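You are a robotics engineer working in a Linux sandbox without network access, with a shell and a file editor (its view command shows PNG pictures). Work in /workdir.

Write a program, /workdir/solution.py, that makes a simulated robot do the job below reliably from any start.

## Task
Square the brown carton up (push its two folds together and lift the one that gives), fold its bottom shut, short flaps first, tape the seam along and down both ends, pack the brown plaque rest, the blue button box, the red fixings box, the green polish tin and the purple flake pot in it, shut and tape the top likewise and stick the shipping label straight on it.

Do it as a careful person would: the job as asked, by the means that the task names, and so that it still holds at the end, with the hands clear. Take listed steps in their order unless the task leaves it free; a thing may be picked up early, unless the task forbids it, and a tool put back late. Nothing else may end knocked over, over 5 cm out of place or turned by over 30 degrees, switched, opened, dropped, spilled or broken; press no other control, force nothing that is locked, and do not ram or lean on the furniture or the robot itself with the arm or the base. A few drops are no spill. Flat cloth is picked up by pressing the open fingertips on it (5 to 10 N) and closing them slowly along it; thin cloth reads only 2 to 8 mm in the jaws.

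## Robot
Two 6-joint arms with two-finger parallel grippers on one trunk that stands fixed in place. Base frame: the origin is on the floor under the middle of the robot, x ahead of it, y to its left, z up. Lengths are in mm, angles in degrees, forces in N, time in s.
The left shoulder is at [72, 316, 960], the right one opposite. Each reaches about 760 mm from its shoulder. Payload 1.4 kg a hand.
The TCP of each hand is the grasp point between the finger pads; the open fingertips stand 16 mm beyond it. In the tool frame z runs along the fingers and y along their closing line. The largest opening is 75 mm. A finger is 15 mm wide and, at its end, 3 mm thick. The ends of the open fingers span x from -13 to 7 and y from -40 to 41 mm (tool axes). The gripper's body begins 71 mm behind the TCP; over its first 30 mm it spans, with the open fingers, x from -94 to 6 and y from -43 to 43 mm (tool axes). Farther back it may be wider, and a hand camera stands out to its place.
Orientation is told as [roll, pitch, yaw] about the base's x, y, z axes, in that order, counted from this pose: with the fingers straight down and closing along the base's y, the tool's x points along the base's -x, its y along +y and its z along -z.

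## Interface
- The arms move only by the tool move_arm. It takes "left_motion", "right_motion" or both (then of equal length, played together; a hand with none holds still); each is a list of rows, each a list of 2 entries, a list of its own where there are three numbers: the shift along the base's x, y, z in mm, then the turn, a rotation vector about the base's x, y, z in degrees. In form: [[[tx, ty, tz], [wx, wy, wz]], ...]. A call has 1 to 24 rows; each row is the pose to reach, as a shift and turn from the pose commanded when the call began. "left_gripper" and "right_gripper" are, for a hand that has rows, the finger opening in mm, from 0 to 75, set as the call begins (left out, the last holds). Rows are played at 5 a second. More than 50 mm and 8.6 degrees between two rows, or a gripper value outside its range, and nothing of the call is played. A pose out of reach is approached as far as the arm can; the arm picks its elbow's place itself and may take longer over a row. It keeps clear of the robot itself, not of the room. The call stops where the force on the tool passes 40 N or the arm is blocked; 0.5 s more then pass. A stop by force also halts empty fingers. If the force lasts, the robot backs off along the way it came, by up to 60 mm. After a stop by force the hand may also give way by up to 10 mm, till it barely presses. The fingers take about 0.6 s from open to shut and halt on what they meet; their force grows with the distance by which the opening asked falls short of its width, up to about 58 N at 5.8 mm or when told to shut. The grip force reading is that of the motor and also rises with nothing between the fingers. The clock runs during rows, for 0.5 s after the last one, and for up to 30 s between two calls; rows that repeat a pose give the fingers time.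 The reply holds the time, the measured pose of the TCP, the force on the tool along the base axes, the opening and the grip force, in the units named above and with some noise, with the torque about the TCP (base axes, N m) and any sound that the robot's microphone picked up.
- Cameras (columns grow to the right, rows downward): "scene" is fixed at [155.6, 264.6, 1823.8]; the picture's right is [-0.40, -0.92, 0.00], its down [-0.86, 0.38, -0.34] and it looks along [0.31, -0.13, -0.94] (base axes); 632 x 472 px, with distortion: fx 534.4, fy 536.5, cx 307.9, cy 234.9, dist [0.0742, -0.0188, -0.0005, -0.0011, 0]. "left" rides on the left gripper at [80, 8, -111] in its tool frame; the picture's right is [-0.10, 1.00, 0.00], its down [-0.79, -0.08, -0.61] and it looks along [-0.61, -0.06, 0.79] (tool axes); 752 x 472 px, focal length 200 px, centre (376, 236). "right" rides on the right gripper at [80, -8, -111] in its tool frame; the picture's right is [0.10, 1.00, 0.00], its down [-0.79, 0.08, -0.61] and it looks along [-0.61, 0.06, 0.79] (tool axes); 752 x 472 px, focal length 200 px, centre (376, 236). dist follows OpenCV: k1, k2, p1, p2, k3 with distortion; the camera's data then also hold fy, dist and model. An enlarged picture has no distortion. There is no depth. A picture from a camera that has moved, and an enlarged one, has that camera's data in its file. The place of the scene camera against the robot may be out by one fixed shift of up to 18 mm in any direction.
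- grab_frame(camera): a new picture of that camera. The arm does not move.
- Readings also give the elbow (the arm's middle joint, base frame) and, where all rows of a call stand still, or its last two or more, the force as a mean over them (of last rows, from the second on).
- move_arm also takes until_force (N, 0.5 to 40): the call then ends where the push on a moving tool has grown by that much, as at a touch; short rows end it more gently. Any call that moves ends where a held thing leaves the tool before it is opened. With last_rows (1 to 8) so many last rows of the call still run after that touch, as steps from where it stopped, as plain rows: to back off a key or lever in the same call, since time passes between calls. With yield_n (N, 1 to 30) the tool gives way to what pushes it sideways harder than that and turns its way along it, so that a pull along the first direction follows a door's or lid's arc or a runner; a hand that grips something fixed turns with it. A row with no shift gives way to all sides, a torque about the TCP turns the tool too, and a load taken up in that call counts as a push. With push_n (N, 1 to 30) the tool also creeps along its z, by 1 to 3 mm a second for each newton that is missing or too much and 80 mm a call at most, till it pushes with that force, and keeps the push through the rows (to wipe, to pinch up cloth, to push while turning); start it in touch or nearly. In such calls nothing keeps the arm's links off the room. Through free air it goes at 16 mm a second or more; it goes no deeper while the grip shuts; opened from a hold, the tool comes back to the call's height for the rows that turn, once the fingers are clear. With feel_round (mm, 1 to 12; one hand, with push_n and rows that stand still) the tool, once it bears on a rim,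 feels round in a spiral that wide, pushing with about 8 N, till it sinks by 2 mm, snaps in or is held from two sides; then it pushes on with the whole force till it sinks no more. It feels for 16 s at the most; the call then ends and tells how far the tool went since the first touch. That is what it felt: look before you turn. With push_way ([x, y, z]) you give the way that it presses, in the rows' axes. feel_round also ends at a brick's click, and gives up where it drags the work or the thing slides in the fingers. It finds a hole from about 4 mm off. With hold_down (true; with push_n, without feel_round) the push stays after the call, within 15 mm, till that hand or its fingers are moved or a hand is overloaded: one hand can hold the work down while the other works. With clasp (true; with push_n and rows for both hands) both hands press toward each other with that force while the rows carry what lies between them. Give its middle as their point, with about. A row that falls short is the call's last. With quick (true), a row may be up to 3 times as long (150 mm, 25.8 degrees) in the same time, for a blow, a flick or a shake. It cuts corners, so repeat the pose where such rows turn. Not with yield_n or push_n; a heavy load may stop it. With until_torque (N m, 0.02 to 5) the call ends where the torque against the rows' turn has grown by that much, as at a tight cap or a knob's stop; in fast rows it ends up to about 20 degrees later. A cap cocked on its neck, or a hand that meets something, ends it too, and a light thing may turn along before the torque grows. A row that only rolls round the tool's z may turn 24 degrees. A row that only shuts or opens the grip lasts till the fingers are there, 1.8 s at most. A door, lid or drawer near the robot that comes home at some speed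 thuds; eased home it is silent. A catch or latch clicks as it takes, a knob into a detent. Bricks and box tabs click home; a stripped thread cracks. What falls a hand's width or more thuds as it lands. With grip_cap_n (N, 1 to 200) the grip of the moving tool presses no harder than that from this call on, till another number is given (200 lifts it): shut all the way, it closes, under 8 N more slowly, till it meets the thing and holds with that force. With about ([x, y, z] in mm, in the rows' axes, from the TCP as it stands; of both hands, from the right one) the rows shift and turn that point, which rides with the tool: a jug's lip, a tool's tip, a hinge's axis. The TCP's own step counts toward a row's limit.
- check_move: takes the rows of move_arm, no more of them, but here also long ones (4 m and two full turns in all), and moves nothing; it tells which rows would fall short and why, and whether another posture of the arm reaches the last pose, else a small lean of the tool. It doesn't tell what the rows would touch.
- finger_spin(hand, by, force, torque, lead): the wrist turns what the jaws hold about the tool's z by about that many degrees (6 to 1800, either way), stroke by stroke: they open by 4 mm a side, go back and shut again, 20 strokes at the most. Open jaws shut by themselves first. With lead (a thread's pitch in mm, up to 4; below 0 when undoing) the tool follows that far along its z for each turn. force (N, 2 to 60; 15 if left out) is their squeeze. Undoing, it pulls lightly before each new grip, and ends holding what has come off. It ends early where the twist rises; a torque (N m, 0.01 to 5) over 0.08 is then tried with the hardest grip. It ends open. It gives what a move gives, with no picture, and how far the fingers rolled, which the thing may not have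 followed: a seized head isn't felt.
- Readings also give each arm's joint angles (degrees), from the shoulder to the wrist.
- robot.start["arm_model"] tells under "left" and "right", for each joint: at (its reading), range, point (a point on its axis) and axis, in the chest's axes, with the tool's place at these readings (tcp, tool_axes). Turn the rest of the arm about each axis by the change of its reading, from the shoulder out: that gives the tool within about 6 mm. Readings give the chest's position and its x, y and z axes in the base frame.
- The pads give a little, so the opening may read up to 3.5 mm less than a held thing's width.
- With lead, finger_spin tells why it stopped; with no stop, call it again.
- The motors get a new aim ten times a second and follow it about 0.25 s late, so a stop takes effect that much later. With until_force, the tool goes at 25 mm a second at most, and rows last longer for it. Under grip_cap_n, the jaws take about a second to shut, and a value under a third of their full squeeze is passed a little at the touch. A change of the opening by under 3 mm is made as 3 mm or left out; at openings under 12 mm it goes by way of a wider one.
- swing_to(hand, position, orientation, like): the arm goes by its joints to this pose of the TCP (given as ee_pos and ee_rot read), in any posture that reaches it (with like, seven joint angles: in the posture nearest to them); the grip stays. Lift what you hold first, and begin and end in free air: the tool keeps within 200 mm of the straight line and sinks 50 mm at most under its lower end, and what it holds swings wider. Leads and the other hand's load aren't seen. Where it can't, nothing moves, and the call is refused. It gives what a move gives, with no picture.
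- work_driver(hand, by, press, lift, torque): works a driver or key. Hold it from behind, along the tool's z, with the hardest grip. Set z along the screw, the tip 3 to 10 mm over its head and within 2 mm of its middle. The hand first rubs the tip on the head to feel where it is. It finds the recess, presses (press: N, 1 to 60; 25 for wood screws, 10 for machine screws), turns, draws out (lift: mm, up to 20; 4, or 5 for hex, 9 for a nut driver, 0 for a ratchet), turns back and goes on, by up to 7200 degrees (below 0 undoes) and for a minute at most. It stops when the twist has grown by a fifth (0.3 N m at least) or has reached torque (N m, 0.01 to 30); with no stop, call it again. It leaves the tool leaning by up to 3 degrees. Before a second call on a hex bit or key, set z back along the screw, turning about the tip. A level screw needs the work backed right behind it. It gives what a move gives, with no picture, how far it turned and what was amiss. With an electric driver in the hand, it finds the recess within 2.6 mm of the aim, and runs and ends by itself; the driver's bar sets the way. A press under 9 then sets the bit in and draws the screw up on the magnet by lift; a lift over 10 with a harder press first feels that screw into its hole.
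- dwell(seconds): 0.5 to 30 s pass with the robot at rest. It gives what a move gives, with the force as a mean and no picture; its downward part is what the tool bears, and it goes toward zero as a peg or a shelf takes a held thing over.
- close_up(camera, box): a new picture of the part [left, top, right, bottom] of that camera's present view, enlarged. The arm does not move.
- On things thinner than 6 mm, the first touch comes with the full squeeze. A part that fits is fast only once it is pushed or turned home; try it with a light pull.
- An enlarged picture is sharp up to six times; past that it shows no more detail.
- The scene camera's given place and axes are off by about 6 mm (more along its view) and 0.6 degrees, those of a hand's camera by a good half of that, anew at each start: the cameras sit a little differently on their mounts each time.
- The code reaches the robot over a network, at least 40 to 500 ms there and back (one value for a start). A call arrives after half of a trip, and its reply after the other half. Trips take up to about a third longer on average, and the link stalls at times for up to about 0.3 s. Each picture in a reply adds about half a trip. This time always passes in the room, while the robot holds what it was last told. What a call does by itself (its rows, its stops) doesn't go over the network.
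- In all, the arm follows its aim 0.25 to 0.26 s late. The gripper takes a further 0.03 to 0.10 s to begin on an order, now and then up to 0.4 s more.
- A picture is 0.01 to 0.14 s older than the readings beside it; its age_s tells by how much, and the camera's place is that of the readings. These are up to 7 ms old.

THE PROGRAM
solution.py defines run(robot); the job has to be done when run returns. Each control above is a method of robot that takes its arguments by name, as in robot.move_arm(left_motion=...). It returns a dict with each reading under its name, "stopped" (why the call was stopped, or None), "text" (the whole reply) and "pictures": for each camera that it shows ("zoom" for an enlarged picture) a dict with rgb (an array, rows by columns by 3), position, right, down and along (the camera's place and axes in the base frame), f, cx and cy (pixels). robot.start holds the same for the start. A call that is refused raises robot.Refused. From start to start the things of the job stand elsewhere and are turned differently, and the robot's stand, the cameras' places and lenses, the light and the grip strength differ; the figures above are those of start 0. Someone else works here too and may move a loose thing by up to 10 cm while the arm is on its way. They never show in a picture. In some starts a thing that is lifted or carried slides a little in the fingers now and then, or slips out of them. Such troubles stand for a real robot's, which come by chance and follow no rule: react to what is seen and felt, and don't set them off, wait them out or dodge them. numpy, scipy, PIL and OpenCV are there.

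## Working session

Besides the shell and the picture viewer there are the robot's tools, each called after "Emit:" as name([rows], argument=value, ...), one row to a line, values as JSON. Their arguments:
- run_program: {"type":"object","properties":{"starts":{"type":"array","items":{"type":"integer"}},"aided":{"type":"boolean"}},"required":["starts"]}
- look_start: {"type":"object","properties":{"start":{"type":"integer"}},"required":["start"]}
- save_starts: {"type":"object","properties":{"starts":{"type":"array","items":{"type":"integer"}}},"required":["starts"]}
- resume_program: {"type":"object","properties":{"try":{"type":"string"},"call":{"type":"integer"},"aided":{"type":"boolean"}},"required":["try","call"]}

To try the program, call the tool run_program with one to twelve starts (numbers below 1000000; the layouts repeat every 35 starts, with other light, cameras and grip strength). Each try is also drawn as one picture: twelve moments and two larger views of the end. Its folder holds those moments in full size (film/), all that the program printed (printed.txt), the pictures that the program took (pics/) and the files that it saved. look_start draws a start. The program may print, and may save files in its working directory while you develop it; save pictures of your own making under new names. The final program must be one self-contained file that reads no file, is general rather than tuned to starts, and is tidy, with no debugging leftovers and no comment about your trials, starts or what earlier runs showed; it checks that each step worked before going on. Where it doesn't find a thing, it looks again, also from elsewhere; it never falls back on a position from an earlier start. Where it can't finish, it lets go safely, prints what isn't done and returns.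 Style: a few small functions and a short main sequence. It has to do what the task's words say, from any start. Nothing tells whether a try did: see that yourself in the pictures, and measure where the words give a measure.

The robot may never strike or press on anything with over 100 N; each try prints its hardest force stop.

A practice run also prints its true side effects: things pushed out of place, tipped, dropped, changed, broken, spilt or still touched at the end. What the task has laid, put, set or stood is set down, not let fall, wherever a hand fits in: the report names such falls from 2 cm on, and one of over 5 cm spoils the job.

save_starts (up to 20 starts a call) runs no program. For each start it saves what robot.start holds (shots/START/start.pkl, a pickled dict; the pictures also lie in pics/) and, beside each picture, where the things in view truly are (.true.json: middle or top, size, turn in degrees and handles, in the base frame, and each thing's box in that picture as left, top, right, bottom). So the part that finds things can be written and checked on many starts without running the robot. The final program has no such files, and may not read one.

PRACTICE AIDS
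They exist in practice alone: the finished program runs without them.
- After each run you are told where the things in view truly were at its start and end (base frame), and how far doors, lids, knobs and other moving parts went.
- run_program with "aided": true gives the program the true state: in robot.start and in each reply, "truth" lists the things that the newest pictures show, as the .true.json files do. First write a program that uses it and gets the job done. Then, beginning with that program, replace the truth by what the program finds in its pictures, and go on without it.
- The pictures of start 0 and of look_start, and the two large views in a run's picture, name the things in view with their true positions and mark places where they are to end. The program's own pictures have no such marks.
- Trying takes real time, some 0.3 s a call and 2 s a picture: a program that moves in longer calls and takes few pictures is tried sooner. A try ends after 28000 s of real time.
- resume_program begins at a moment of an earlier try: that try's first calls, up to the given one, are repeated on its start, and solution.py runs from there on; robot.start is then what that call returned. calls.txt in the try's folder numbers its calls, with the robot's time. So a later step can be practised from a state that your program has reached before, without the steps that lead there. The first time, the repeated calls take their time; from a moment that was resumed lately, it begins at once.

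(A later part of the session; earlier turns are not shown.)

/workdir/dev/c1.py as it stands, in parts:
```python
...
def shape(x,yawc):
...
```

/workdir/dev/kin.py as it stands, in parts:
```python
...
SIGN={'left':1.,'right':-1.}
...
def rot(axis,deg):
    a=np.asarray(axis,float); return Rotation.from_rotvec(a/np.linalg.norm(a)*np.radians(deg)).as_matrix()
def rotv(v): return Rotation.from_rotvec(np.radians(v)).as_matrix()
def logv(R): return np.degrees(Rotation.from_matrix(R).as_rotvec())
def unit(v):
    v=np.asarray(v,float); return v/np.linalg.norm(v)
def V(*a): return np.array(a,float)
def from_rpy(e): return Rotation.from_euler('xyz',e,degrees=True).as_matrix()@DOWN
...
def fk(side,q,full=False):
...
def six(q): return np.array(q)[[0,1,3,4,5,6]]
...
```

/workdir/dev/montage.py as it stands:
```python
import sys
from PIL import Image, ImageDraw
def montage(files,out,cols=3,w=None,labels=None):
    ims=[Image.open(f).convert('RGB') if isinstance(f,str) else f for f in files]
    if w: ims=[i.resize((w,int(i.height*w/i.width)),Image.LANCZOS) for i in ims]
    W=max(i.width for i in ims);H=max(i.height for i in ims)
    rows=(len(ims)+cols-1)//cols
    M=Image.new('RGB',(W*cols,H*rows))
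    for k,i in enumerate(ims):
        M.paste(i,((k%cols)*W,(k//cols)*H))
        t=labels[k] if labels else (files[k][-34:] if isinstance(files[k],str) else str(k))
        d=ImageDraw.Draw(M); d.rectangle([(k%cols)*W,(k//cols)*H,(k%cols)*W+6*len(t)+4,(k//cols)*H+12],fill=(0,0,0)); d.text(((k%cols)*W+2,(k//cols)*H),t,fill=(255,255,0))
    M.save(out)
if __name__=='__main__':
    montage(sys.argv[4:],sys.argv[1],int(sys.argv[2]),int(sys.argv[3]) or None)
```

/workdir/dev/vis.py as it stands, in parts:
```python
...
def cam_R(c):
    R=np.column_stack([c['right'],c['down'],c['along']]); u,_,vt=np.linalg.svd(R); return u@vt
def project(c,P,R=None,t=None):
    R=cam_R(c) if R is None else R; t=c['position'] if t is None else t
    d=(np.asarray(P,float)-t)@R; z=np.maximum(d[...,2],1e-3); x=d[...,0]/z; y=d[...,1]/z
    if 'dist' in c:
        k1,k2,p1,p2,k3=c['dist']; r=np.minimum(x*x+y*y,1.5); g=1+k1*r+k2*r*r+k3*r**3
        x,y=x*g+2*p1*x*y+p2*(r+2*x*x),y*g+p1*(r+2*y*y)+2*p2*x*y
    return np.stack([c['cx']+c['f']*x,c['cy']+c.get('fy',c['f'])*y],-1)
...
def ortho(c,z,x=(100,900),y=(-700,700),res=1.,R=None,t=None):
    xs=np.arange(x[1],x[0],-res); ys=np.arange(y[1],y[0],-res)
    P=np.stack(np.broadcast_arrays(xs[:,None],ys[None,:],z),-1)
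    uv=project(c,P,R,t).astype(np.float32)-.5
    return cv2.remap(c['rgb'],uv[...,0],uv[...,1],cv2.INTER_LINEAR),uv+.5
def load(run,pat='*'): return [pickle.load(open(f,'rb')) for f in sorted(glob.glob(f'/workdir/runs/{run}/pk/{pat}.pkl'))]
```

```bash
cd /workdir; cat > dev/ba.py <<'E'
import sys; sys.path.insert(0,'/workdir/dev')
from vis import *
from scipy.sparse.csgraph import connected_components
from scipy.sparse import coo_matrix
sift=cv2.SIFT_create(contrastThreshold=0.015,edgeThreshold=8)
def handmask(Ps,h):
    g=np.array([cv2.cvtColor(p['rgb'],cv2.COLOR_RGB2GRAY) for p in Ps if p['cam']==h and p['f']<250]).astype(float)
    return cv2.dilate((np.percentile(g,85,0)<135).astype(np.uint8),np.ones((13,13)))==0
def feats(c,mask):
    out=[]
    for k,(o,u,v,W,H) in enumerate(((V(800,650,757),-Y,-X,1300,620),(V(870,400,1050),-Y,-unit([.53,0,1]),900,420))):
        P=o+np.arange(W)[None,:,None]*u+np.arange(H)[:,None,None]*v
        uv=project(c,P).astype(np.float32)-.5
        g=cv2.remap(cv2.cvtColor(c['rgb'],cv2.COLOR_RGB2GRAY),uv[...,0],uv[...,1],cv2.INTER_CUBIC)
        m=cv2.remap(mask.astype(np.uint8),uv[...,0],uv[...,1],cv2.INTER_NEAREST)
        J=np.stack([np.gradient(uv,axis=0),np.gradient(uv,axis=1)],-1); det=abs(np.linalg.det(J)); fro=np.sqrt((J**2).sum((-1,-2)))
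        m=cv2.erode(m&(det/(fro+1e-9)>.2),np.ones((15,15)))
        kp=sift.detect(g,m); kp=list({(round(p.pt[0]),round(p.pt[1])):p for p in kp if 2.5<p.size<16}.values())
        for p in kp: p.angle=0
        if not kp: out.append((np.zeros((0,2)),None,np.zeros((0,3)))); continue
        kp,de=sift.compute(g,kp); pt=np.array([p.pt for p in kp])-.25
        d=(o+pt[:,:1]*u+pt[:,1:]*v-c['position'])@cam_R(c)
        out.append((pt,de,d/np.linalg.norm(d,axis=1,keepdims=True)))
    return out
def tracks(Ps):
    M={h:handmask(Ps,h) for h in SIGN}; M['scene']=np.ones((472,632),bool)
    F=[feats(p,M[p['cam']]) for p in Ps]; view=[];ray=[];off={}
    for i,f in enumerate(F):
        for k in range(2): off[i,k]=len(view); view+=[i]*len(f[k][0]); ray+=list(f[k][2])
    E=[]
    for i in range(len(F)):
        for j in range(i):
            for k in range(2):
                a,b=F[i][k],F[j][k]
                if len(a[0])<3 or len(b[0])<3: continue
                D=np.sqrt(np.maximum((a[1]**2).sum(1)[:,None]+(b[1]**2).sum(1)-2*a[1]@b[1].T,0)); D[np.linalg.norm(a[0][:,None]-b[0],axis=2)>110]=1e4
                n=D.argmin(1); s=np.sort(D,1); ok=(s[:,0]<.6*s[:,1])&(s[:,0]<200)&(D.argmin(0)[n]==np.arange(len(n)))
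                ia=np.nonzero(ok)[0]; d=a[0][ia]-b[0][n[ia]]
                good=((np.linalg.norm(d[:,None]-d,axis=2)<1.5+.08*np.linalg.norm(a[0][ia][:,None]-a[0][ia],axis=2))&(np.linalg.norm(a[0][ia][:,None]-a[0][ia],axis=2)<90)).sum(1)>=3
                E+=[(off[i,k]+x,off[j,k]+n[x]) for x in ia[good]]
    E=np.array(E); N=len(view); _,lab=connected_components(coo_matrix((np.ones(len(E)),E.T),(N,N)),directed=False)
    keep=np.bincount(lab)[lab]>=3
    return np.array(view)[keep],np.unique(lab[keep],return_inverse=True)[1],np.array(ray)[keep]
def skew(v):
    o=np.zeros(v.shape[:-1]); return np.stack([np.stack([o,-v[...,2],v[...,1]],-1),np.stack([v[...,2],o,-v[...,0]],-1),np.stack([-v[...,1],v[...,0],o],-1)],-2)
def solve(poses,sig,view,tr,ray,x=None,scales=(30,15,8,4,4,2,2,2,2,2),noise=1.0):
    """residual in mrad"""
    x=np.zeros(len(sig)) if x is None else x.copy(); nt=tr.max()+1; w=np.ones(len(view)); dist=np.full(len(view),400.)
    for sc in scales:
        T,R=poses(x); nv=len(T); Jx=np.zeros((nv,6,len(x)))
        for k in range(len(x)):
            if sig[k]<1e-5: continue
            e=x.copy(); e[k]+=1e-2; T1,R1=poses(e); A=R1@R.transpose(0,2,1); Jx[:,:3,k]=(T1-T)*100; Jx[:,3:,k]=np.stack([A[:,2,1]-A[:,1,2],A[:,0,2]-A[:,2,0],A[:,1,0]-A[:,0,1]],1)*50
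        d=np.einsum('nij,nj->ni',R[view],ray); Pm=np.eye(3)-d[:,:,None]*d[:,None,:]
        for _ in range(3):
            W=w*(1000/dist/noise)**2; A=np.zeros((nt,3,3)); b=np.zeros((nt,3)); np.add.at(A,tr,Pm*W[:,None,None]); np.add.at(b,tr,np.einsum('nij,nj->ni',Pm,T[view])*W[:,None])
            A+=np.eye(3)*1e-6; P=np.linalg.solve(A,b[...,None])[...,0]; v=P[tr]-T[view]; dist=np.maximum(np.linalg.norm(v,axis=1),100); u=v/dist[:,None]; r=(u-d)*dist[:,None]; e=np.linalg.norm(r,axis=1)*1000/dist; w=1/(1+(e/sc)**2)**2
        Pm=np.eye(3)-u[:,:,None]*u[:,None,:]; W=w*(1000/dist/noise)**2; A=np.zeros((nt,3,3))+np.eye(3)*1e-6; np.add.at(A,tr,Pm*W[:,None,None])
        Jc=np.concatenate([-Pm,skew(d)*dist[:,None,None]],2)
        U=np.zeros((nv,6,6)); g=np.zeros((nv,6)); np.add.at(U,view,np.einsum('nij,nik,n->njk',Jc,Jc,W)); np.add.at(g,view,np.einsum('nij,ni,n->nj',Jc,r,W))
        B=np.zeros((nt,nv,3,6)); np.add.at(B,(tr,view),Pm@Jc*W[:,None,None]); B=B.transpose(0,2,1,3).reshape(nt,3,-1); gp=np.zeros((nt,3)); np.add.at(gp,tr,np.einsum('nij,nj,n->ni',Pm,r,W))
        AB=np.linalg.solve(A,B); S=-B.reshape(nt*3,-1).T@AB.reshape(nt*3,-1)
        for i in range(nv): S[6*i:6*i+6,6*i:6*i+6]+=U[i]
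        g=g.ravel()-AB.reshape(nt*3,-1).T@gp.ravel(); J=Jx.reshape(nv*6,-1); H=J.T@S@J+np.diag(1/sig**2)
        x-=np.linalg.solve(H,J.T@g+x/sig**2)
    return x,e,P,np.sqrt(np.diag(np.linalg.inv(H)))
if __name__=='__main__':
    for run in sys.argv[1:]:
        t=tracks(load(run)); pickle.dump(t,open(f'/workdir/runs/{run}/tracks.pkl','wb')); print(run,len(t[0]),t[1].max(),np.bincount(t[0]))
E
cat > dev/c2.py <<'E'
from ba import *
np.set_printoptions(precision=2)
for run in sys.argv[1:]:
    Ps=load(run); view,tr,ray=pickle.load(open(f'/workdir/runs/{run}/tracks.pkl','rb'))
    for p in Ps:
        p['R']=cam_R(p)
        if p['cam']!='scene':
            h=p['cam']; p['q']=six(p['read'][h+'_joint angles']); p['fk']=fk(h,p['q'])
    def poses(x):
        T=[];R=[]
        for p in Ps:
            h=p['cam']
            if h=='scene': T.append(p['position']+x[24:27]); R.append(rotv(x[27:30])@p['R']); continue
            y=x[:12] if h=='left' else x[12:24]
            p0,R0=p['fk']; p1,R1=fk(h,p['q']+y[:6]); p1=p1+R1@y[9:12]; dR=R1@rotv(y[6:9])@R0.T
            T.append(p1+dR@(p['position']-p0)); R.append(dR@p['R'])
        return np.array(T),np.array(R)
    e=1e-6
    for name,s in (('joints',[3]*6+[e]*6),('tool',[e]*6+[4]*3+[5]*3),('both',[3]*9+[5]*3)):
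        x,er,P,sd=solve(poses,np.array(s*2+[15]*3+[1]*3),view,tr,ray)
        print(run,name,'med %.2f'%np.median(er),'\n L',x[:12],'\n R',x[12:24],'\n S',x[24:])
    print(sd)
E
cd dev; time python3 ba.py 005_start7 005_start29 005_start0; time python3 c2.py 005_start7 005_start29 005_start0
```

```text
005_start7 10245 1231 [319  47  20  32  79 178 283 157  51 161 290 197 219 268 144 333 383 172  90 304 333 112 413  35 157 145 197  95 121 318 305 120  66 135 255 359 219 157 324 263 215  37
 181  72 187 281 436 293 132 175 290  90]
005_start29 10016 1348 [379  57  42  15 139 127 262 161 132  79 258 285 279 276 169 253 356 103 122 293 229 160 333 103 103 283 133 104 101 254 269 117  70 151 131 416  86  91 401 280 248  59
 150  67 269 248 430 354 101 165 274  49]
005_start0 11184 1558 [528  69  48  55  75 123 263 193  81 197 313 225 338 262 237 342 336 177  98 321 314 111 362  62 183 278 104  88 152 228 370  90  89 158 243 454 138 170 386 253 275  39
 262  56 225 223 492 388 102 226 314  68]
005_start7 joints med 4.97 
 L [-2.15  0.45 -0.08 -2.16 -0.44  2.31  0.    0.    0.    0.    0.    0.  ] 
 R [ 1.68  1.54 -2.38 -3.34  1.02  1.23  0.    0.    0.    0.    0.    0.  ] 
 S [50.01 17.28 20.69 -0.33  1.13  2.08]
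005_start7 tool med 10.71 
 L [ 0.    0.    0.    0.    0.    0.    0.07 -0.24 -1.93 -0.83 -4.   -0.32] 
 R [ 0.    0.    0.    0.    0.    0.    0.52 -1.    0.11 -4.87  1.84 -4.85] 
 S [56.75 -4.82  4.9   0.86  2.62  0.07]
005_start7 both med 2.04 
 L [-0.85  1.08  0.07 -2.57 -0.16  1.87  0.12 -0.06 -0.94  3.17 -3.36 -3.25] 
 R [ 1.26  0.31  0.46 -4.6   1.31  1.22 -0.24 -0.53  0.54 -2.94  2.47 -3.39] 
 S [22.87  5.97  7.73  0.07 -0.    1.17]
[0.01 0.01 0.02 0.03 0.01 2.   0.   0.01 2.   0.12 1.65 0.06 0.01 0.02 0.02 0.02 0.01 2.03 0.01 0.01 2.03 0.1  1.45 0.05 2.04 1.09 0.84 0.05 0.11 0.03]
005_start29 joints med 3.21 
 L [-1.43 -0.24  0.37  2.84 -0.13 -0.35  0.    0.    0.    0.    0.    0.  ] 
 R [ 1.27  0.04  0.72 -1.89 -0.49  1.24  0.    0.    0.    0.    0.    0.  ] 
 S [-16.05 -10.6    9.24   0.53  -0.25   1.42]
005_start29 tool med 8.00 
 L [ 0.    0.    0.    0.    0.    0.   -0.07 -0.11  1.57  0.18  5.88 18.72] 
 R [ 0.    0.    0.    0.    0.    0.   -0.15 -0.4   1.68 -0.37  2.84  0.13] 
 S [35.08  1.11 17.81 -0.08  2.17 -1.07]
005_start29 both med 2.29 
 L [-1.78  0.55  0.67  2.37 -0.52 -1.   -0.03 -0.22 -0.18  1.24  4.26 -4.51] 
 R [ 1.69  0.4   0.36 -1.53 -0.3   0.82 -0.01 -0.41  0.42  1.07  1.46  2.01] 
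 S [-0.76  2.02  9.21  0.02  0.66  1.37]
[0.01 0.02 0.03 0.03 0.01 2.01 0.01 0.01 2.01 0.16 1.59 0.07 0.01 0.02 0.03 0.03 0.01 2.01 0.01 0.01 2.01 0.07 1.58 0.07 1.81 1.77 0.98 0.08 0.1  0.03]
005_start0 joints med 3.99 
 L [-0.46  0.87 -1.53  0.   -0.75  1.81  0.    0.    0.    0.    0.    0.  ] 
 R [-0.41 -0.6  -0.44 -1.28  1.87  2.78  0.    0.    0.    0.    0.    0.  ] 
 S [ -6.54 -22.63  30.87   1.01  -0.86  -0.05]
005_start0 tool med 8.45 
 L [ 0.    0.    0.    0.    0.    0.    0.61 -0.3  -1.62 -6.72  2.26  6.97] 
 R [ 0.    0.    0.    0.    0.    0.    1.22 -0.72  1.92 -1.55  3.26 -0.34] 
 S [ 28.07 -25.78   9.05   1.26   1.23  -0.25]
005_start0 both med 1.90 
 L [-1.09  0.63  0.37 -0.48 -1.07  0.66  0.26 -0.35 -1.3  -4.32  2.3  -2.28] 
 R [ 1.09 -0.1   0.23 -1.84  1.7   1.68  0.26 -0.29  1.1  -1.01  2.12  2.13] 
 S [  8.9  -12.17   6.68   0.33   0.31   0.88]
[0.01 0.02 0.03 0.03 0.   2.04 0.01 0.01 2.04 0.09 1.41 0.07 0.01 0.02 0.03 0.03 0.   2.02 0.01 0.01 2.02 0.09 1.52 0.06 1.47 1.05 0.81 0.05 0.08 0.03]
real	1m25.686s
user	1m49.002s
sys	0m6.507s

real	0m8.900s
user	0m17.187s
sys	0m0.187s
```

```bash
cd /workdir/dev; cat > c3.py <<'E'
from ba import *
from PIL import Image, ImageDraw
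np.set_printoptions(precision=2)
img=Image.new('RGB',(1500,6*170),'white'); dr=ImageDraw.Draw(img); row=0; OUT=[]
for run in sys.argv[1:]:
    Ps=load(run); view,tr,ray=pickle.load(open(f'/workdir/runs/{run}/tracks.pkl','rb'))
    for p in Ps:
        p['R']=cam_R(p); p['c']=None
        if p['cam']!='scene':
            h=p['cam']; p['q']=six(p['read'][h+'_joint angles']); p['fk']=np.array(p['read'][h+'_ee_pos']),from_rpy(p['read'][h+'_ee_rot'])
    def poses(x):
        T=[];R=[]
        for i,p in enumerate(Ps):
            h=p['cam']
            if h=='scene': T.append(p['position']+x[24:27]); R.append(rotv(x[27:30])@p['R']); continue
            y=x[:12] if h=='left' else x[12:24]; key=np.r_[y,x[30+6*i:36+6*i]].tobytes()
            if p['c']!=key:
                p0,R0=p['fk']; p1,R1=fk(h,p['q']+y[:6]+x[30+6*i:36+6*i]); p1=p1+R1@y[9:12]; dR=R1@rotv(y[6:9])@R0.T; p['c']=key; p['v']=p1+dR@(p['position']-p0),dR@p['R']
            T.append(p['v'][0]); R.append(p['v'][1])
        return np.array(T),np.array(R)
    x,er,P,sd=solve(poses,np.array(([3]*6+[.4]*3+[3]*3)*2+[15]*3+[1]*3+[.4]*6*len(Ps)),view,tr,ray,scales=(40,20,10,10,5,5,3,3,3,2,2,2))
    print(run,'med %.2f'%np.median(er),'\n L',x[:12],'\n R',x[12:24],'\n S',x[24:30],'sd',sd[:12])
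    pickle.dump((x,P),open(f'/workdir/runs/{run}/free.pkl','wb'))
    T={t['name']:t for p in Ps for t in p['truth']}
    for n,dz in (('shipping label',0),('blue button box',14),('green polish tin',11),('brown carton back wall',2)):
        c=np.array(T[n]['centre'])+[0,0,dz]; m=(np.linalg.norm(P-c,axis=1)<30)&(np.bincount(tr)>4); print('   ',n,m.sum(),np.median(P[m]-c,0))
    for h in SIGN:
        I=[i for i,p in enumerate(Ps) if p['cam']==h]; Q=np.array([Ps[i]['q'] for i in I]); D=np.array([x[30+6*i:36+6*i] for i in I]); print(h,'std',D.std(0))
        Qc=np.array([ik(h,*Ps[i]['cmd'][h])[0] for i in I]); OUT.append((run,h,Q,Qc,D))
        for j in range(6):
            dr.rectangle([j*250,row*170,j*250+248,row*170+168],outline='black'); dr.text((j*250+3,row*170+2),f'{run} {h} J{j+1}',fill='black')
            for q,d,qc in zip(Q[:,j],D[:,j],Qc[:,j]):
                u=j*250+10+(q-Q[:,j].min())/np.ptp(Q[:,j])*228; v=row*170+85-d*70; dr.ellipse([u-2,v-2,u+2,v+2],fill='red' if qc>q else 'blue')
        row+=1
img.save('/workdir/view/m1.png'); pickle.dump(OUT,open('/tmp/out.pkl','wb'))
E
time python3 c3.py 005_start7 005_start29 005_start0
```

```text
005_start7 med 0.66 
 L [-0.9   0.51  0.01 -2.36 -0.28  2.46  0.01  0.02 -0.01  0.06 -2.68  2.  ] 
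 R [ 1.1   0.36 -0.09 -4.02  0.96  1.63 -0.03 -0.34  0.01 -4.82  1.73 -1.2 ] 
 S [32.19  8.31  4.6   0.03  0.36  1.01] sd [0.14 0.24 0.36 0.35 0.15 0.42 0.09 0.09 0.39 0.59 0.59 0.91]
    shipping label 21 [-2.83  1.02 -2.65]
    blue button box 8 [10.69 -1.   -7.08]
    green polish tin 6 [ 8.02  0.49 -4.86]
    brown carton back wall 36 [-2.97  1.16 -4.26]
left std [0.1  0.11 0.15 0.15 0.17 0.11]
right std [0.15 0.15 0.12 0.14 0.18 0.15]
005_start29 med 0.64 
 L [-1.67  0.47  0.33  2.49 -0.44 -0.99 -0.11 -0.19 -0.03  0.11  3.43 -1.39] 
 R [ 1.31  0.27  0.11 -1.12 -0.36  1.07  0.13 -0.15  0.01 -1.74  0.99  2.71] 
 S [-4.12 -0.11  6.39  0.09  0.37  1.22] sd [0.14 0.24 0.35 0.34 0.15 0.42 0.09 0.09 0.39 0.57 0.57 0.86]
    shipping label 3 [-12.21  13.75  -1.16]
    blue button box 37 [-8.11  5.08 -3.03]
    green polish tin 11 [-14.83   8.25  -1.46]
    brown carton back wall 16 [ 1.69 -6.57 -2.02]
left std [0.12 0.08 0.13 0.18 0.15 0.13]
right std [0.12 0.07 0.1  0.17 0.16 0.11]
005_start0 med 0.64 
 L [-1.17  0.33 -0.15  0.17 -1.15  1.81  0.16 -0.3  -0.06 -5.72  2.3   0.43] 
 R [ 1.03  0.15 -0.32 -1.58  1.8   2.63  0.37 -0.02  0.02 -2.49  1.61  1.88] 
 S [ 9.3  -6.47  5.54  0.05  0.24  0.82] sd [0.15 0.24 0.36 0.35 0.15 0.42 0.09 0.09 0.4  0.58 0.57 0.89]
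    shipping label 10 [17.94  4.53 -0.18]
    blue button box 21 [  3.13 -10.82  -2.85]
    green polish tin 16 [-4.71 -0.6  -2.  ]
    brown carton back wall 20 [ -0.84 -12.2   -1.65]
left std [0.09 0.07 0.1  0.17 0.15 0.09]
right std [0.09 0.1  0.09 0.14 0.21 0.12]
real	0m6.462s
user	0m10.491s
sys	0m0.140s
```

View /workdir/view/m1.png

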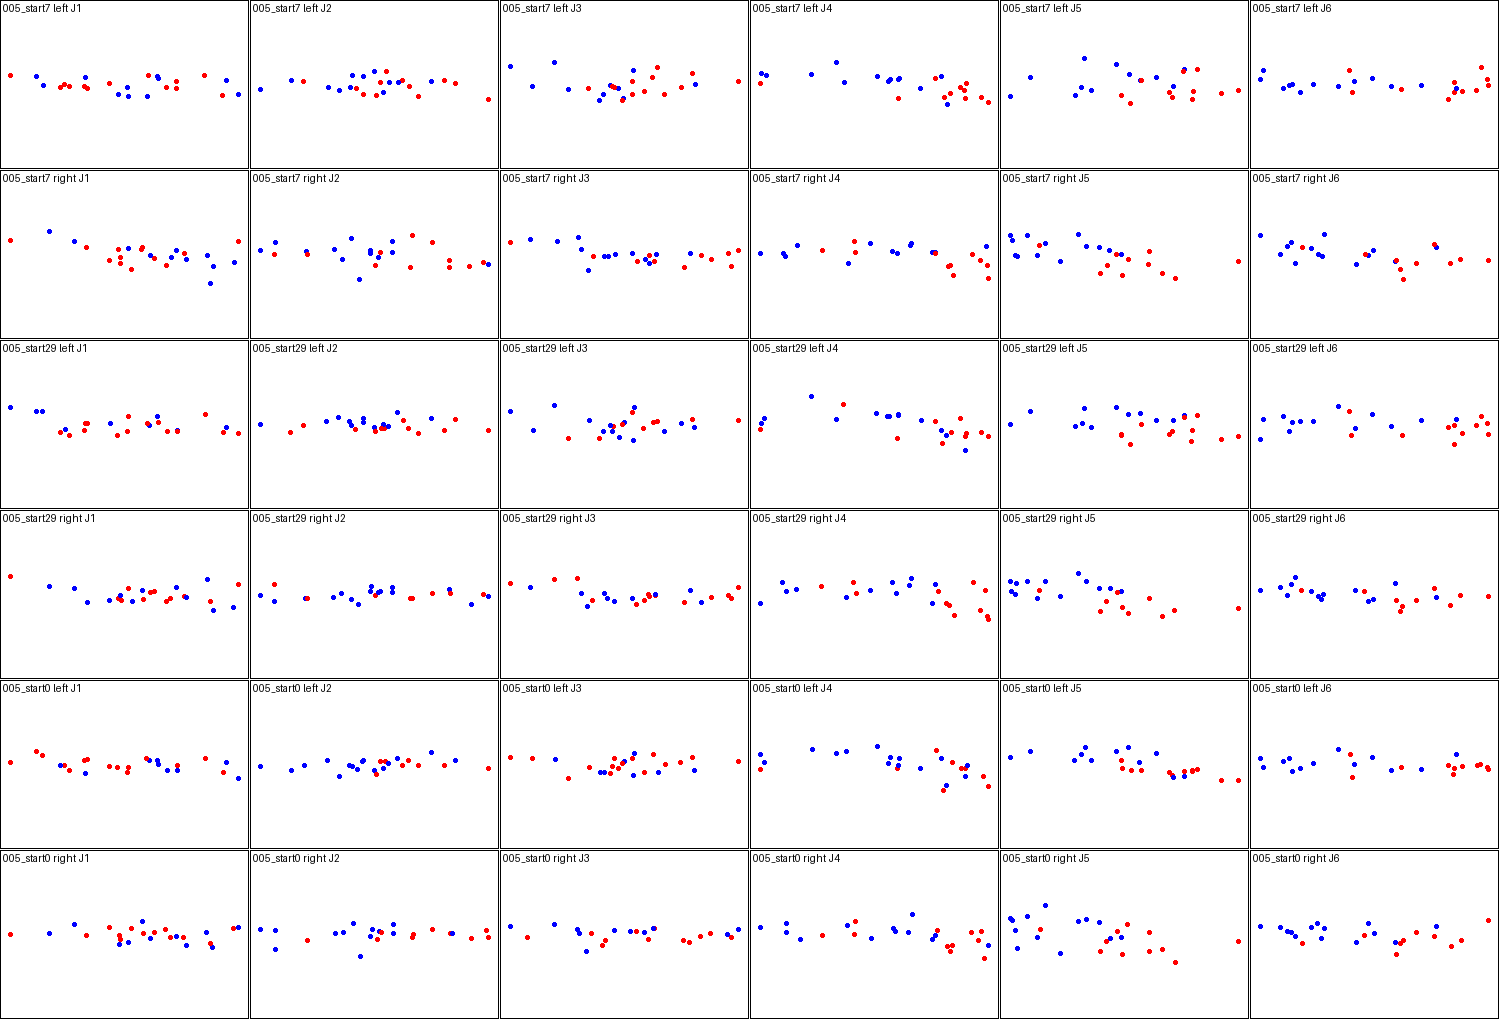

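```bash
cd /workdir/dev; cat > c4.py <<'E'
from ba import *
from montage import *
from c1 import shape
np.set_printoptions(precision=2)
ims=[]
for run in sys.argv[1:]:
    Ps=load(run); view,tr,ray=pickle.load(open(f'/workdir/runs/{run}/tracks.pkl','rb'))
    for p in Ps:
        p['R']=cam_R(p); p['c']=None
        if p['cam']!='scene':
            h=p['cam']; p['q']=six(p['read'][h+'_joint angles']); p['fk']=np.array(p['read'][h+'_ee_pos']),from_rpy(p['read'][h+'_ee_rot'])
    def poses(x):
        T=[];R=[]
        for i,p in enumerate(Ps):
            h=p['cam']
            if h=='scene': T.append(p['position']+x[24:27]); R.append(rotv(x[27:30])@p['R']); continue
            y=x[:12] if h=='left' else x[12:24]; key=np.r_[y,x[30+6*i:36+6*i]].tobytes()
            if p['c']!=key:
                p0,R0=p['fk']; p1,R1=fk(h,p['q']+y[:6]+x[30+6*i:36+6*i]); p1=p1+R1@y[9:12]; dR=R1@rotv(y[6:9])@R0.T; p['c']=key; p['v']=p1+dR@(p['position']-p0),dR@p['R']
            T.append(p['v'][0]); R.append(p['v'][1])
        return np.array(T),np.array(R)
    x,er,P,sd=solve(poses,np.array(([.02,.3,.3,3,3,3]+[.3]*3+[3]*3)*2+[15]*3+[1]*3+[.15]*6*len(Ps)),view,tr,ray,scales=(40,20,10,10,5,5,3,3,3,2,2,2))
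    print(run,'med %.2f'%np.median(er),'\n L',x[:12],'\n R',x[12:24],'\n S',x[24:30])
    pickle.dump(x[:30],open(f'/workdir/dev/cal_{run.split("start")[1]}.pkl','wb'))
    T={t['name']:t for p in Ps for t in p['truth']}; TT,RR=poses(x)
    for n,h in (('shipping label','right'),('blue button box','left')):
        t=T[n]; c=np.array(t['centre'])+[0,0,t['size'][2]/2]
        I=[i for i,p in enumerate(Ps) if p['cam']==h and 60<project(p,c)[1]<200 and 60<project(p,c)[0]<690][:3]
        for i in I:
            o=ortho(Ps[i],c[2],(c[0]-75,c[0]+75),(c[1]-75,c[1]+75),.5,RR[i],TT[i])[0]
            Q=np.array([[1,1],[1,-1],[-1,-1],[-1,1]])*t['size'][:2]/2@rot(Z,t['yaw'])[:2,:2].T
            cv2.polylines(o,[np.int32((150-Q[:,::-1]*2)*16)],True,(255,0,255),1,cv2.LINE_AA,4); ims.append(Image.fromarray(o))
montage(ims,'/workdir/view/m1.png',6)
E
time python3 c4.py 005_start7 005_start29 005_start0
```

```text
005_start7 med 0.67 
 L [-0.04  1.18 -0.76 -2.22 -0.22  2.66  0.09  0.07 -0.01  0.04 -2.72  2.85] 
 R [ 0.07 -0.19  0.85 -4.24  0.9   1.36  0.04 -0.36 -0.   -5.23  2.16 -1.63] 
 S [32.19  5.41  4.7   0.02  0.42  0.44]
005_start29 med 0.66 
 L [-0.1   1.22 -0.56  2.57 -0.34 -0.43  0.07 -0.09 -0.02 -0.22  3.79 -1.07] 
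 R [ 0.07 -0.79  1.6  -1.44 -0.39  0.73  0.17 -0.17 -0.   -2.47  1.4   2.2 ] 
 S [-4.48 -4.64  4.03  0.07  0.35  0.47]
005_start0 med 0.66 
 L [-0.06  0.89 -0.73  0.12 -1.08  2.2   0.28 -0.26 -0.04 -6.11  2.54  0.96] 
 R [ 0.05 -0.58  0.83 -1.88  1.73  2.37  0.48 -0.05  0.01 -2.76  1.85  1.15] 
 S [ 11.25 -10.07   3.83   0.04   0.23   0.24]
real	0m7.056s
user	0m11.108s
sys	0m0.114s
```

View /workdir/view/m1.png

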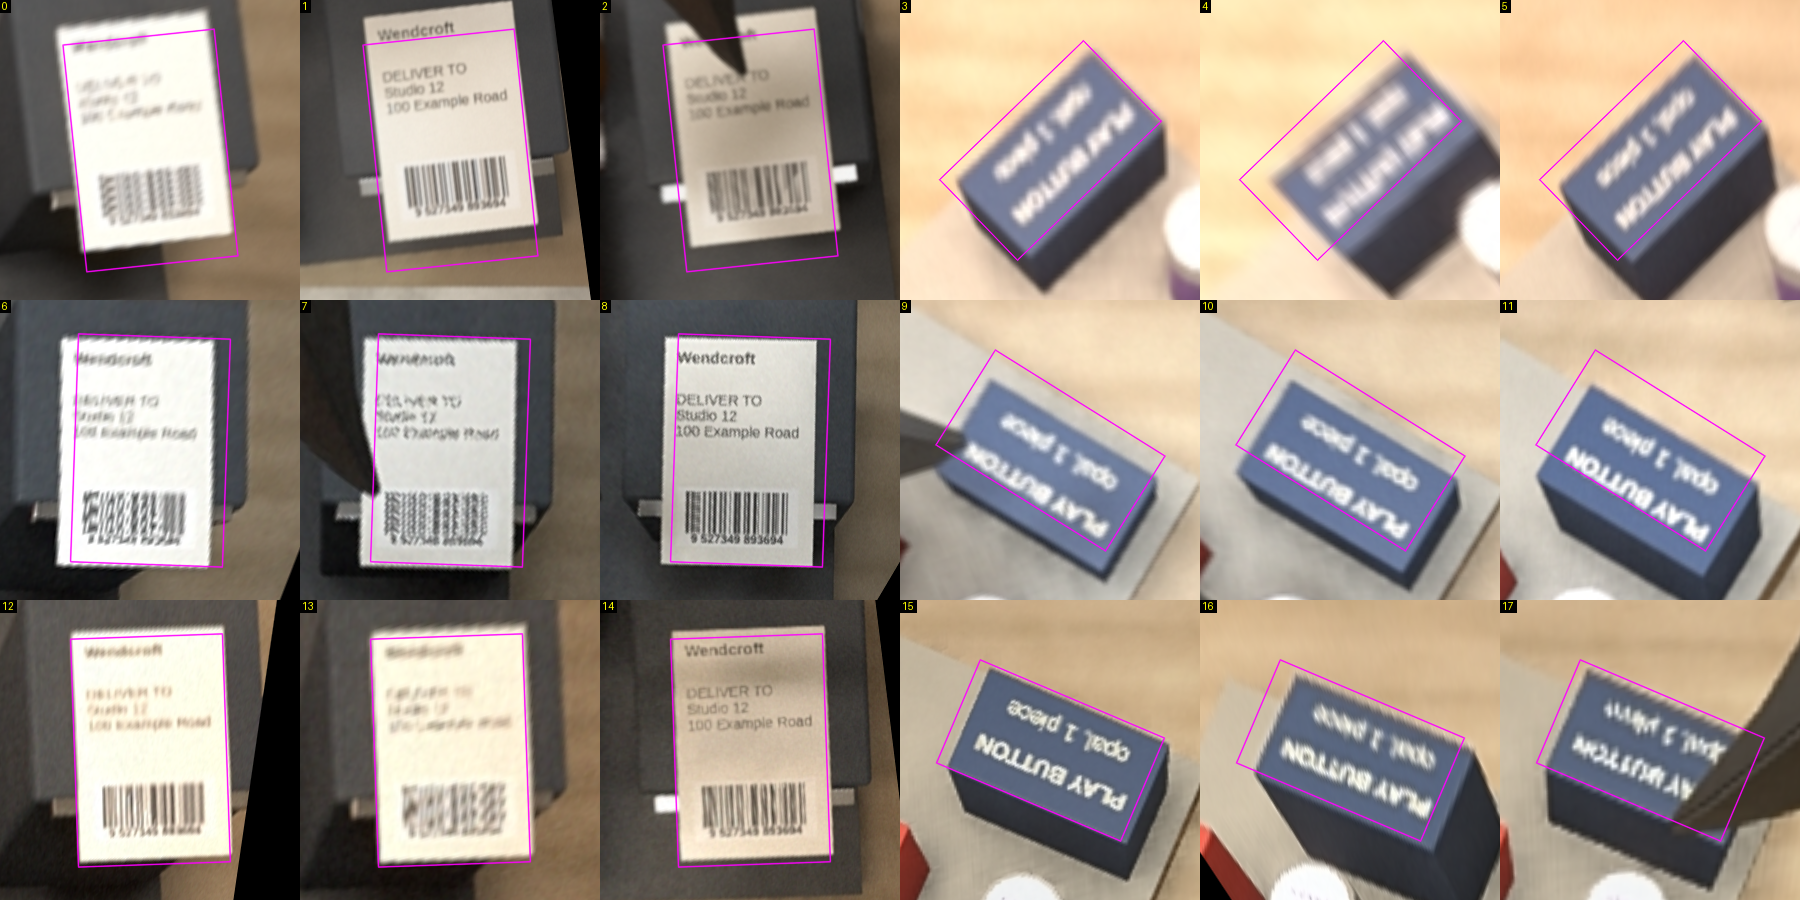

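```bash
cd /workdir/dev; cat > c5.py <<'E'
from ba import *
from scipy.optimize import least_squares
np.set_printoptions(precision=2)
import os
for run in sys.argv[1:]:
    Ps=load(run); view,tr,ray=pickle.load(open(f'/workdir/runs/{run}/tracks.pkl','rb'))
    fn=f'/workdir/runs/{run}/poses.pkl'
    for p in Ps:
        p['R']=cam_R(p)
        if p['cam']!='scene':
            h=p['cam']; p['q']=six(p['read'][h+'_joint angles']); p['fk']=np.array(p['read'][h+'_ee_pos']),from_rpy(p['read'][h+'_ee_rot'])
    if not os.path.exists(fn):
        x,_=pickle.load(open(f'/workdir/runs/{run}/free.pkl','rb')); T0=[];R0s=[]
        for i,p in enumerate(Ps):
            h=p['cam']
            if h=='scene': T0.append(p['position']+x[24:27]); R0s.append(rotv(x[27:30])@p['R']); continue
            y=x[:12] if h=='left' else x[12:24]
            p0,R0=p['fk']; p1,R1=fk(h,p['q']+y[:6]+x[30+6*i:36+6*i]); p1=p1+R1@y[9:12]; dR=R1@rotv(y[6:9])@R0.T; T0.append(p1+dR@(p['position']-p0)); R0s.append(dR@p['R'])
        T0=np.array(T0);R0s=np.array(R0s)
        poses=lambda x:(T0+x.reshape(-1,6)[:,:3],rotv(x.reshape(-1,6)[:,3:])@R0s)
        x,er,P,sd=solve(poses,np.array(([8]*3+[2]*3)*len(Ps)),view,tr,ray,scales=(5,3,3,2,2,2,2)); print(np.median(er))
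        pickle.dump(poses(x),open(fn,'wb'))
    T,R=pickle.load(open(fn,'rb')); cnt=np.bincount(view)
    for h in SIGN:
        I=[i for i,p in enumerate(Ps) if p['cam']==h and cnt[i]>80]
        print('mount spread',np.std([Ps[i]['fk'][1].T@(Ps[i]['position']-Ps[i]['fk'][0]) for i in I],0), 'fk diff',np.std([fk(h,Ps[i]['q'])[0]-Ps[i]['fk'][0] for i in I],0))
        def f(y):
            out=[]
            for i in I:
                p=Ps[i]; p0,R0=p['fk']; pt,Rt,O,A=fk(h,p['q'],True); com=pt+Rt@V(-44,0,-130); tq=np.einsum('ij,ij->i',np.cross(com-O,-Z),A)
                dq=y[:6].copy(); dq[3:5]+=y[18:20]*np.tanh(tq[3:5]/15); dq[1:5]+=y[20:24]*tq[1:5]/300
                dq+=y[24:30]*np.sign(ik(h,*p['cmd'][h])[0]-p['q'])
                p1,R1=fk(h,p['q']+dq); p1=p1+R1@y[9:12]; dR=R1@rotv(y[6:9])@R0.T; t=p1+dR@(p['position']-p0); r=dR@p['R']
                B=rotv(y[15:18]); t=O[0]+y[12:15]+B@(t-O[0]); out.append(np.r_[t-T[i],logv(B@r@R[i].T)*6])
            return np.array(out)
        for name,ex in (('plain',[1e-4]*12),('grav',[1]*6+[1e-4]*6),('dir',[1]*12)):
            sg=np.array([1e-4,1,1,5,5,5]+[.4]*3+[3]*3+[30]*3+[3]*3+ex)
            y=least_squares(lambda y:np.r_[f(y*sg).ravel()/.7,y],np.zeros(30),loss='soft_l1').x*sg
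            print(run,h,name,'rms',f(y).std(0),'q',y[:6],'base',y[12:18],y[18:] if name=='dir' else '')
E
time python3 c5.py 005_start7 005_start29 005_start0
```

```text
0.6573085353157628
mount spread [0.42 0.68 0.23] fk diff [0.18 0.24 0.24]
005_start7 left plain rms [0.55 0.55 0.61 1.05 0.79 0.82] q [ 0.    0.81  0.44 -2.71 -0.17  2.75] base [ 1.28  1.4   0.26 -0.11 -0.39  0.61] 
005_start7 left grav rms [0.56 0.48 0.36 0.42 0.43 0.58] q [-0.    0.78  0.3  -2.76 -0.2   2.61] base [ 1.6   0.85  0.39 -0.19 -0.79  0.72] 
005_start7 left dir rms [0.51 0.47 0.38 0.29 0.4  0.54] q [-0.    0.76  0.31 -2.72 -0.19  2.63] base [ 1.5   1.04  0.28 -0.17 -0.71  0.69] [ 0.18  0.36  0.21  0.16  0.67 -0.13  0.01 -0.02  0.    0.01 -0.07 -0.05]
mount spread [0.85 1.13 0.4 ] fk diff [0.21 0.23 0.22]
005_start7 right plain rms [0.59 0.74 0.42 0.85 1.28 0.81] q [ 0.    0.42  0.18 -4.24  1.18  1.74] base [ 0.41 -0.73  0.5   0.18 -0.11  1.25] 
005_start7 right grav rms [0.69 0.71 0.31 0.41 0.75 0.68] q [ 0.    0.22  0.07 -4.4   1.13  1.74] base [ 0.64 -0.42  1.03  0.29 -0.29  1.22] 
005_start7 right dir rms [0.72 0.68 0.33 0.36 0.51 0.62] q [ 0.    0.12  0.04 -4.31  1.14  1.72] base [ 0.8  -0.38  0.7   0.3  -0.32  1.22] [ 0.14  0.28  0.34  0.27  0.29 -0.12  0.   -0.03  0.01 -0.05 -0.05 -0.07]
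0.6375726555799159
mount spread [0.5  0.75 0.25] fk diff [0.22 0.24 0.19]
005_start29 left plain rms [0.42 0.68 0.55 1.02 1.01 0.81] q [-0.    0.53  0.53  2.47 -0.6  -0.83] base [ 1.09  0.98 -1.26  0.12 -0.31  1.52] 
005_start29 left grav rms [0.41 0.59 0.46 0.47 0.45 0.6 ] q [ 0.    0.49  0.37  2.35 -0.59 -0.93] base [ 1.54  0.59 -0.83  0.08 -0.61  1.58] 
005_start29 left dir rms [0.45 0.44 0.33 0.3  0.34 0.56] q [-0.    0.36  0.44  2.4  -0.58 -0.88] base [ 1.47  0.89 -1.    0.08 -0.55  1.51] [ 0.32  0.26  0.27  0.16 -0.36  0.22 -0.04 -0.05 -0.   -0.02 -0.08 -0.06]
mount spread [0.92 0.62 0.51] fk diff [0.21 0.18 0.18]
005_start29 right plain rms [0.51 0.55 0.44 0.95 1.19 0.68] q [-0.    0.18  0.33 -1.43 -0.38  1.21] base [ 0.08 -0.91  0.96 -0.13  0.1   1.44] 
005_start29 right grav rms [0.61 0.44 0.25 0.42 0.62 0.5 ] q [-0.   -0.24  0.47 -1.49 -0.46  1.19] base [ 0.67 -0.57  1.11 -0.03 -0.09  1.4 ] 
005_start29 right dir rms [0.63 0.41 0.31 0.35 0.49 0.45] q [ 0.   -0.3   0.4  -1.41 -0.43  1.18] base [ 0.72 -0.54  0.89 -0.02 -0.13  1.4 ] [ 0.23  0.32  0.44  0.01  0.01 -0.04 -0.01 -0.02  0.01 -0.05 -0.04 -0.05]
0.6415281570114597
mount spread [0.45 0.36 0.25] fk diff [0.18 0.24 0.25]
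005_start0 left plain rms [0.4  0.56 0.56 0.95 1.15 0.74] q [-0.    0.12 -0.13  0.17 -1.12  1.98] base [ 0.39  0.63 -1.15  0.05  0.2   1.05] 
005_start0 left grav rms [0.3  0.5  0.31 0.39 0.53 0.57] q [-0.   -0.01 -0.52  0.13 -1.15  1.89] base [ 0.67  0.37 -0.9   0.   -0.11  1.11] 
005_start0 left dir rms [0.29 0.43 0.32 0.3  0.43 0.55] q [-0.   -0.12 -0.56  0.21 -1.14  1.9 ] base [ 0.61  0.45 -1.22 -0.   -0.08  1.1 ] [ 0.19  0.36  0.35  0.46  0.75 -0.16  0.01 -0.02 -0.01 -0.04 -0.05 -0.05]
mount spread [0.76 0.49 0.4 ] fk diff [0.21 0.21 0.24]
005_start0 right plain rms [0.42 0.54 0.45 1.07 1.07 0.85] q [-0.    0.39 -0.16 -1.74  1.76  2.72] base [ 0.14 -0.41  0.61 -0.04 -0.26  1.07] 
005_start0 right grav rms [0.39 0.5  0.4  0.39 0.63 0.69] q [ 0.    0.16 -0.09 -1.82  1.68  2.71] base [ 0.51 -0.11  0.88  0.06 -0.49  1.03] 
005_start0 right dir rms [0.4  0.45 0.39 0.23 0.5  0.62] q [ 0.    0.13 -0.07 -1.75  1.69  2.69] base [ 0.64 -0.15  0.61  0.05 -0.53  1.03] [ 0.18  0.28  0.34 -0.05  0.3  -0.08  0.01 -0.03  0.01 -0.04 -0.08 -0.09]
real	0m31.949s
user	0m33.294s
sys	0m0.128s
```

```bash
cd /workdir/dev; cat >> kin.py <<'E'
def sag(side,q):
    p,R,O,A=fk(side,q,True); tq=np.einsum('ij,ij->i',np.cross(p+R@V(-44,0,-130)-O,-Z),A)
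    return V(0,0,0,.2,.3,0)*np.tanh(tq/15)+V(0,.3,.2,0,0,0)*tq/300
E
cat > c6.py <<'E'
from ba import *
np.set_printoptions(precision=2)
for run in sys.argv[1:]:
    Ps=load(run); view,tr,ray=pickle.load(open(f'/workdir/runs/{run}/tracks.pkl','rb'))
    for p in Ps:
        p['R']=cam_R(p); p['c']=None
        if p['cam']!='scene':
            h=p['cam']; p['q']=six(p['read'][h+'_joint angles']); p['q']+=sag(h,p['q']); p['fk']=np.array(p['read'][h+'_ee_pos']),from_rpy(p['read'][h+'_ee_rot'])
    def poses(x):
        T=[];R=[]
        for i,p in enumerate(Ps):
            h=p['cam']
            if h=='scene': T.append(p['position']+x[24:27]); R.append(rotv(x[27:30])@p['R']); continue
            y=x[:12] if h=='left' else x[12:24]; key=np.r_[y,x[30+6*i:36+6*i]].tobytes()
            if p['c']!=key:
                p0,R0=p['fk']; p1,R1=fk(h,p['q']+y[:6]+x[30+6*i:36+6*i]); p1=p1+R1@y[9:12]; dR=R1@rotv(y[6:9])@R0.T; p['c']=key; p['v']=p1+dR@(p['position']-p0),dR@p['R']
            T.append(p['v'][0]); R.append(p['v'][1])
        return np.array(T),np.array(R)
    x,er,P,sd=solve(poses,np.array(([2,.3,.3,3,3,3]+[.3]*3+[3]*3)*2+[15]*3+[1]*3+[.1]*6*len(Ps)),view,tr,ray,scales=(40,20,10,10,5,5,3,3,3,2,2,2))
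    print(run,'med %.2f'%np.median(er),'\n L',x[:12],'\n R',x[12:24],'\n S',x[24:30])
    T={t['name']:t for p in Ps for t in p['truth']}; TT,RR=poses(x); A=[];B=[]
    for n,h in (('shipping label','right'),('green polish tin','left')):
        t=T[n]; c=np.array(t['centre'])+[0,0,t['size'][2]/2]
        I=[i for i,p in enumerate(Ps) if p['cam']==h and 40<project(p,c)[1]<190 and 40<project(p,c)[0]<710]; M=np.zeros((3,3)); b=np.zeros(3)
        for i in I:
            o=ortho(Ps[i],c[2],(c[0]-90,c[0]+90),(c[1]-60,c[1]+60),.5,RR[i],TT[i])[0].astype(int)
            m=o[...,2]>.7*o[140:220,100:140,2].max() if h=='right' else o[...,1]>o[...,0]+8
            cs=max(cv2.findContours(cv2.morphologyEx(m.astype(np.uint8),cv2.MORPH_OPEN,np.ones((3,3))),0,1)[0],key=cv2.contourArea)
            if h=='right':
                mm=np.zeros(m.shape,np.uint8); cv2.drawContours(mm,[cs],0,1,-1); cs=max(cv2.findContours(cv2.morphologyEx(mm,cv2.MORPH_OPEN,np.ones((31,31))),0,1)[0],key=cv2.contourArea)
            (u,v),sz,a=cv2.minAreaRect(cs); q=c+[90-v/2,60-u/2,0]
            if abs(max(sz)/2-max(t['size']))>(3 if h=='right' else 8): continue
            d=unit(q-TT[i]); Pm=np.eye(3)-np.outer(d,d); M+=Pm; b+=Pm@q
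        q=np.linalg.solve(M,b); print(n,q-c,np.trace(M)/2); A.append(q);B.append(c)
    A=np.array(A);B=np.array(B); ang=lambda d:np.degrees(np.arctan2(d[1],d[0])); yaw=ang(B[1]-B[0])-ang(A[1]-A[0]); t=B.mean(0)-rot(Z,yaw)@A.mean(0); t[2]=B[0,2]-A[0,2]; print(yaw,t)
    pickle.dump(dict(x=x[:30],yaw=yaw,t=t),open(f'/workdir/dev/cal_{run.split("start")[1]}.pkl','wb'))
E
python3 c6.py 005_start7 005_start29 005_start0
```

```text
005_start7 med 0.66 
 L [-0.88  0.21  0.21 -2.54 -0.31  2.53  0.01  0.13 -0.    0.53 -2.64  1.73] 
 R [ 1.16  0.05  0.01 -4.11  0.9   1.7  -0.05 -0.25  0.   -4.62  1.73 -1.28] 
 S [35.22  8.24  4.56  0.02  0.64  1.05]
shipping label [16.26  6.34 -6.52] 7.0
green polish tin [ 3.67  3.78 -7.88] 3.0
-0.872085850274118 [-9.72  2.03  6.52]
005_start29 med 0.65 
 L [-1.69  0.14  0.27  2.48 -0.46 -1.   -0.16 -0.08 -0.02  0.56  3.62 -1.56] 
 R [ 1.33 -0.11  0.05 -1.11 -0.47  1.12  0.12 -0.01  0.   -1.39  0.96  2.75] 
 S [-2.2  -0.02  7.26  0.09  0.55  1.23]
shipping label [ 6.4  12.95 -2.47] 4.0
green polish tin [-15.86   9.92  -1.69] 2.9999999999999996
-1.4611250679476058 [5.66 0.2  2.47]
005_start0 med 0.65 
 L [-1.12  0.14 -0.19  0.08 -1.17  1.85  0.15 -0.22 -0.04 -5.54  2.45  0.52] 
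 R [ 0.99 -0.12 -0.26 -1.71  1.65  2.68  0.41  0.09  0.01 -2.07  1.56  1.84] 
 S [12.29 -6.83  5.15  0.07  0.49  0.79]
shipping label [ 7.18  4.5  -2.38] 5.0
green polish tin [-4.44  3.46 -3.81] 4.0
-0.7640959850246247 [-1.73  2.52  2.38]
```

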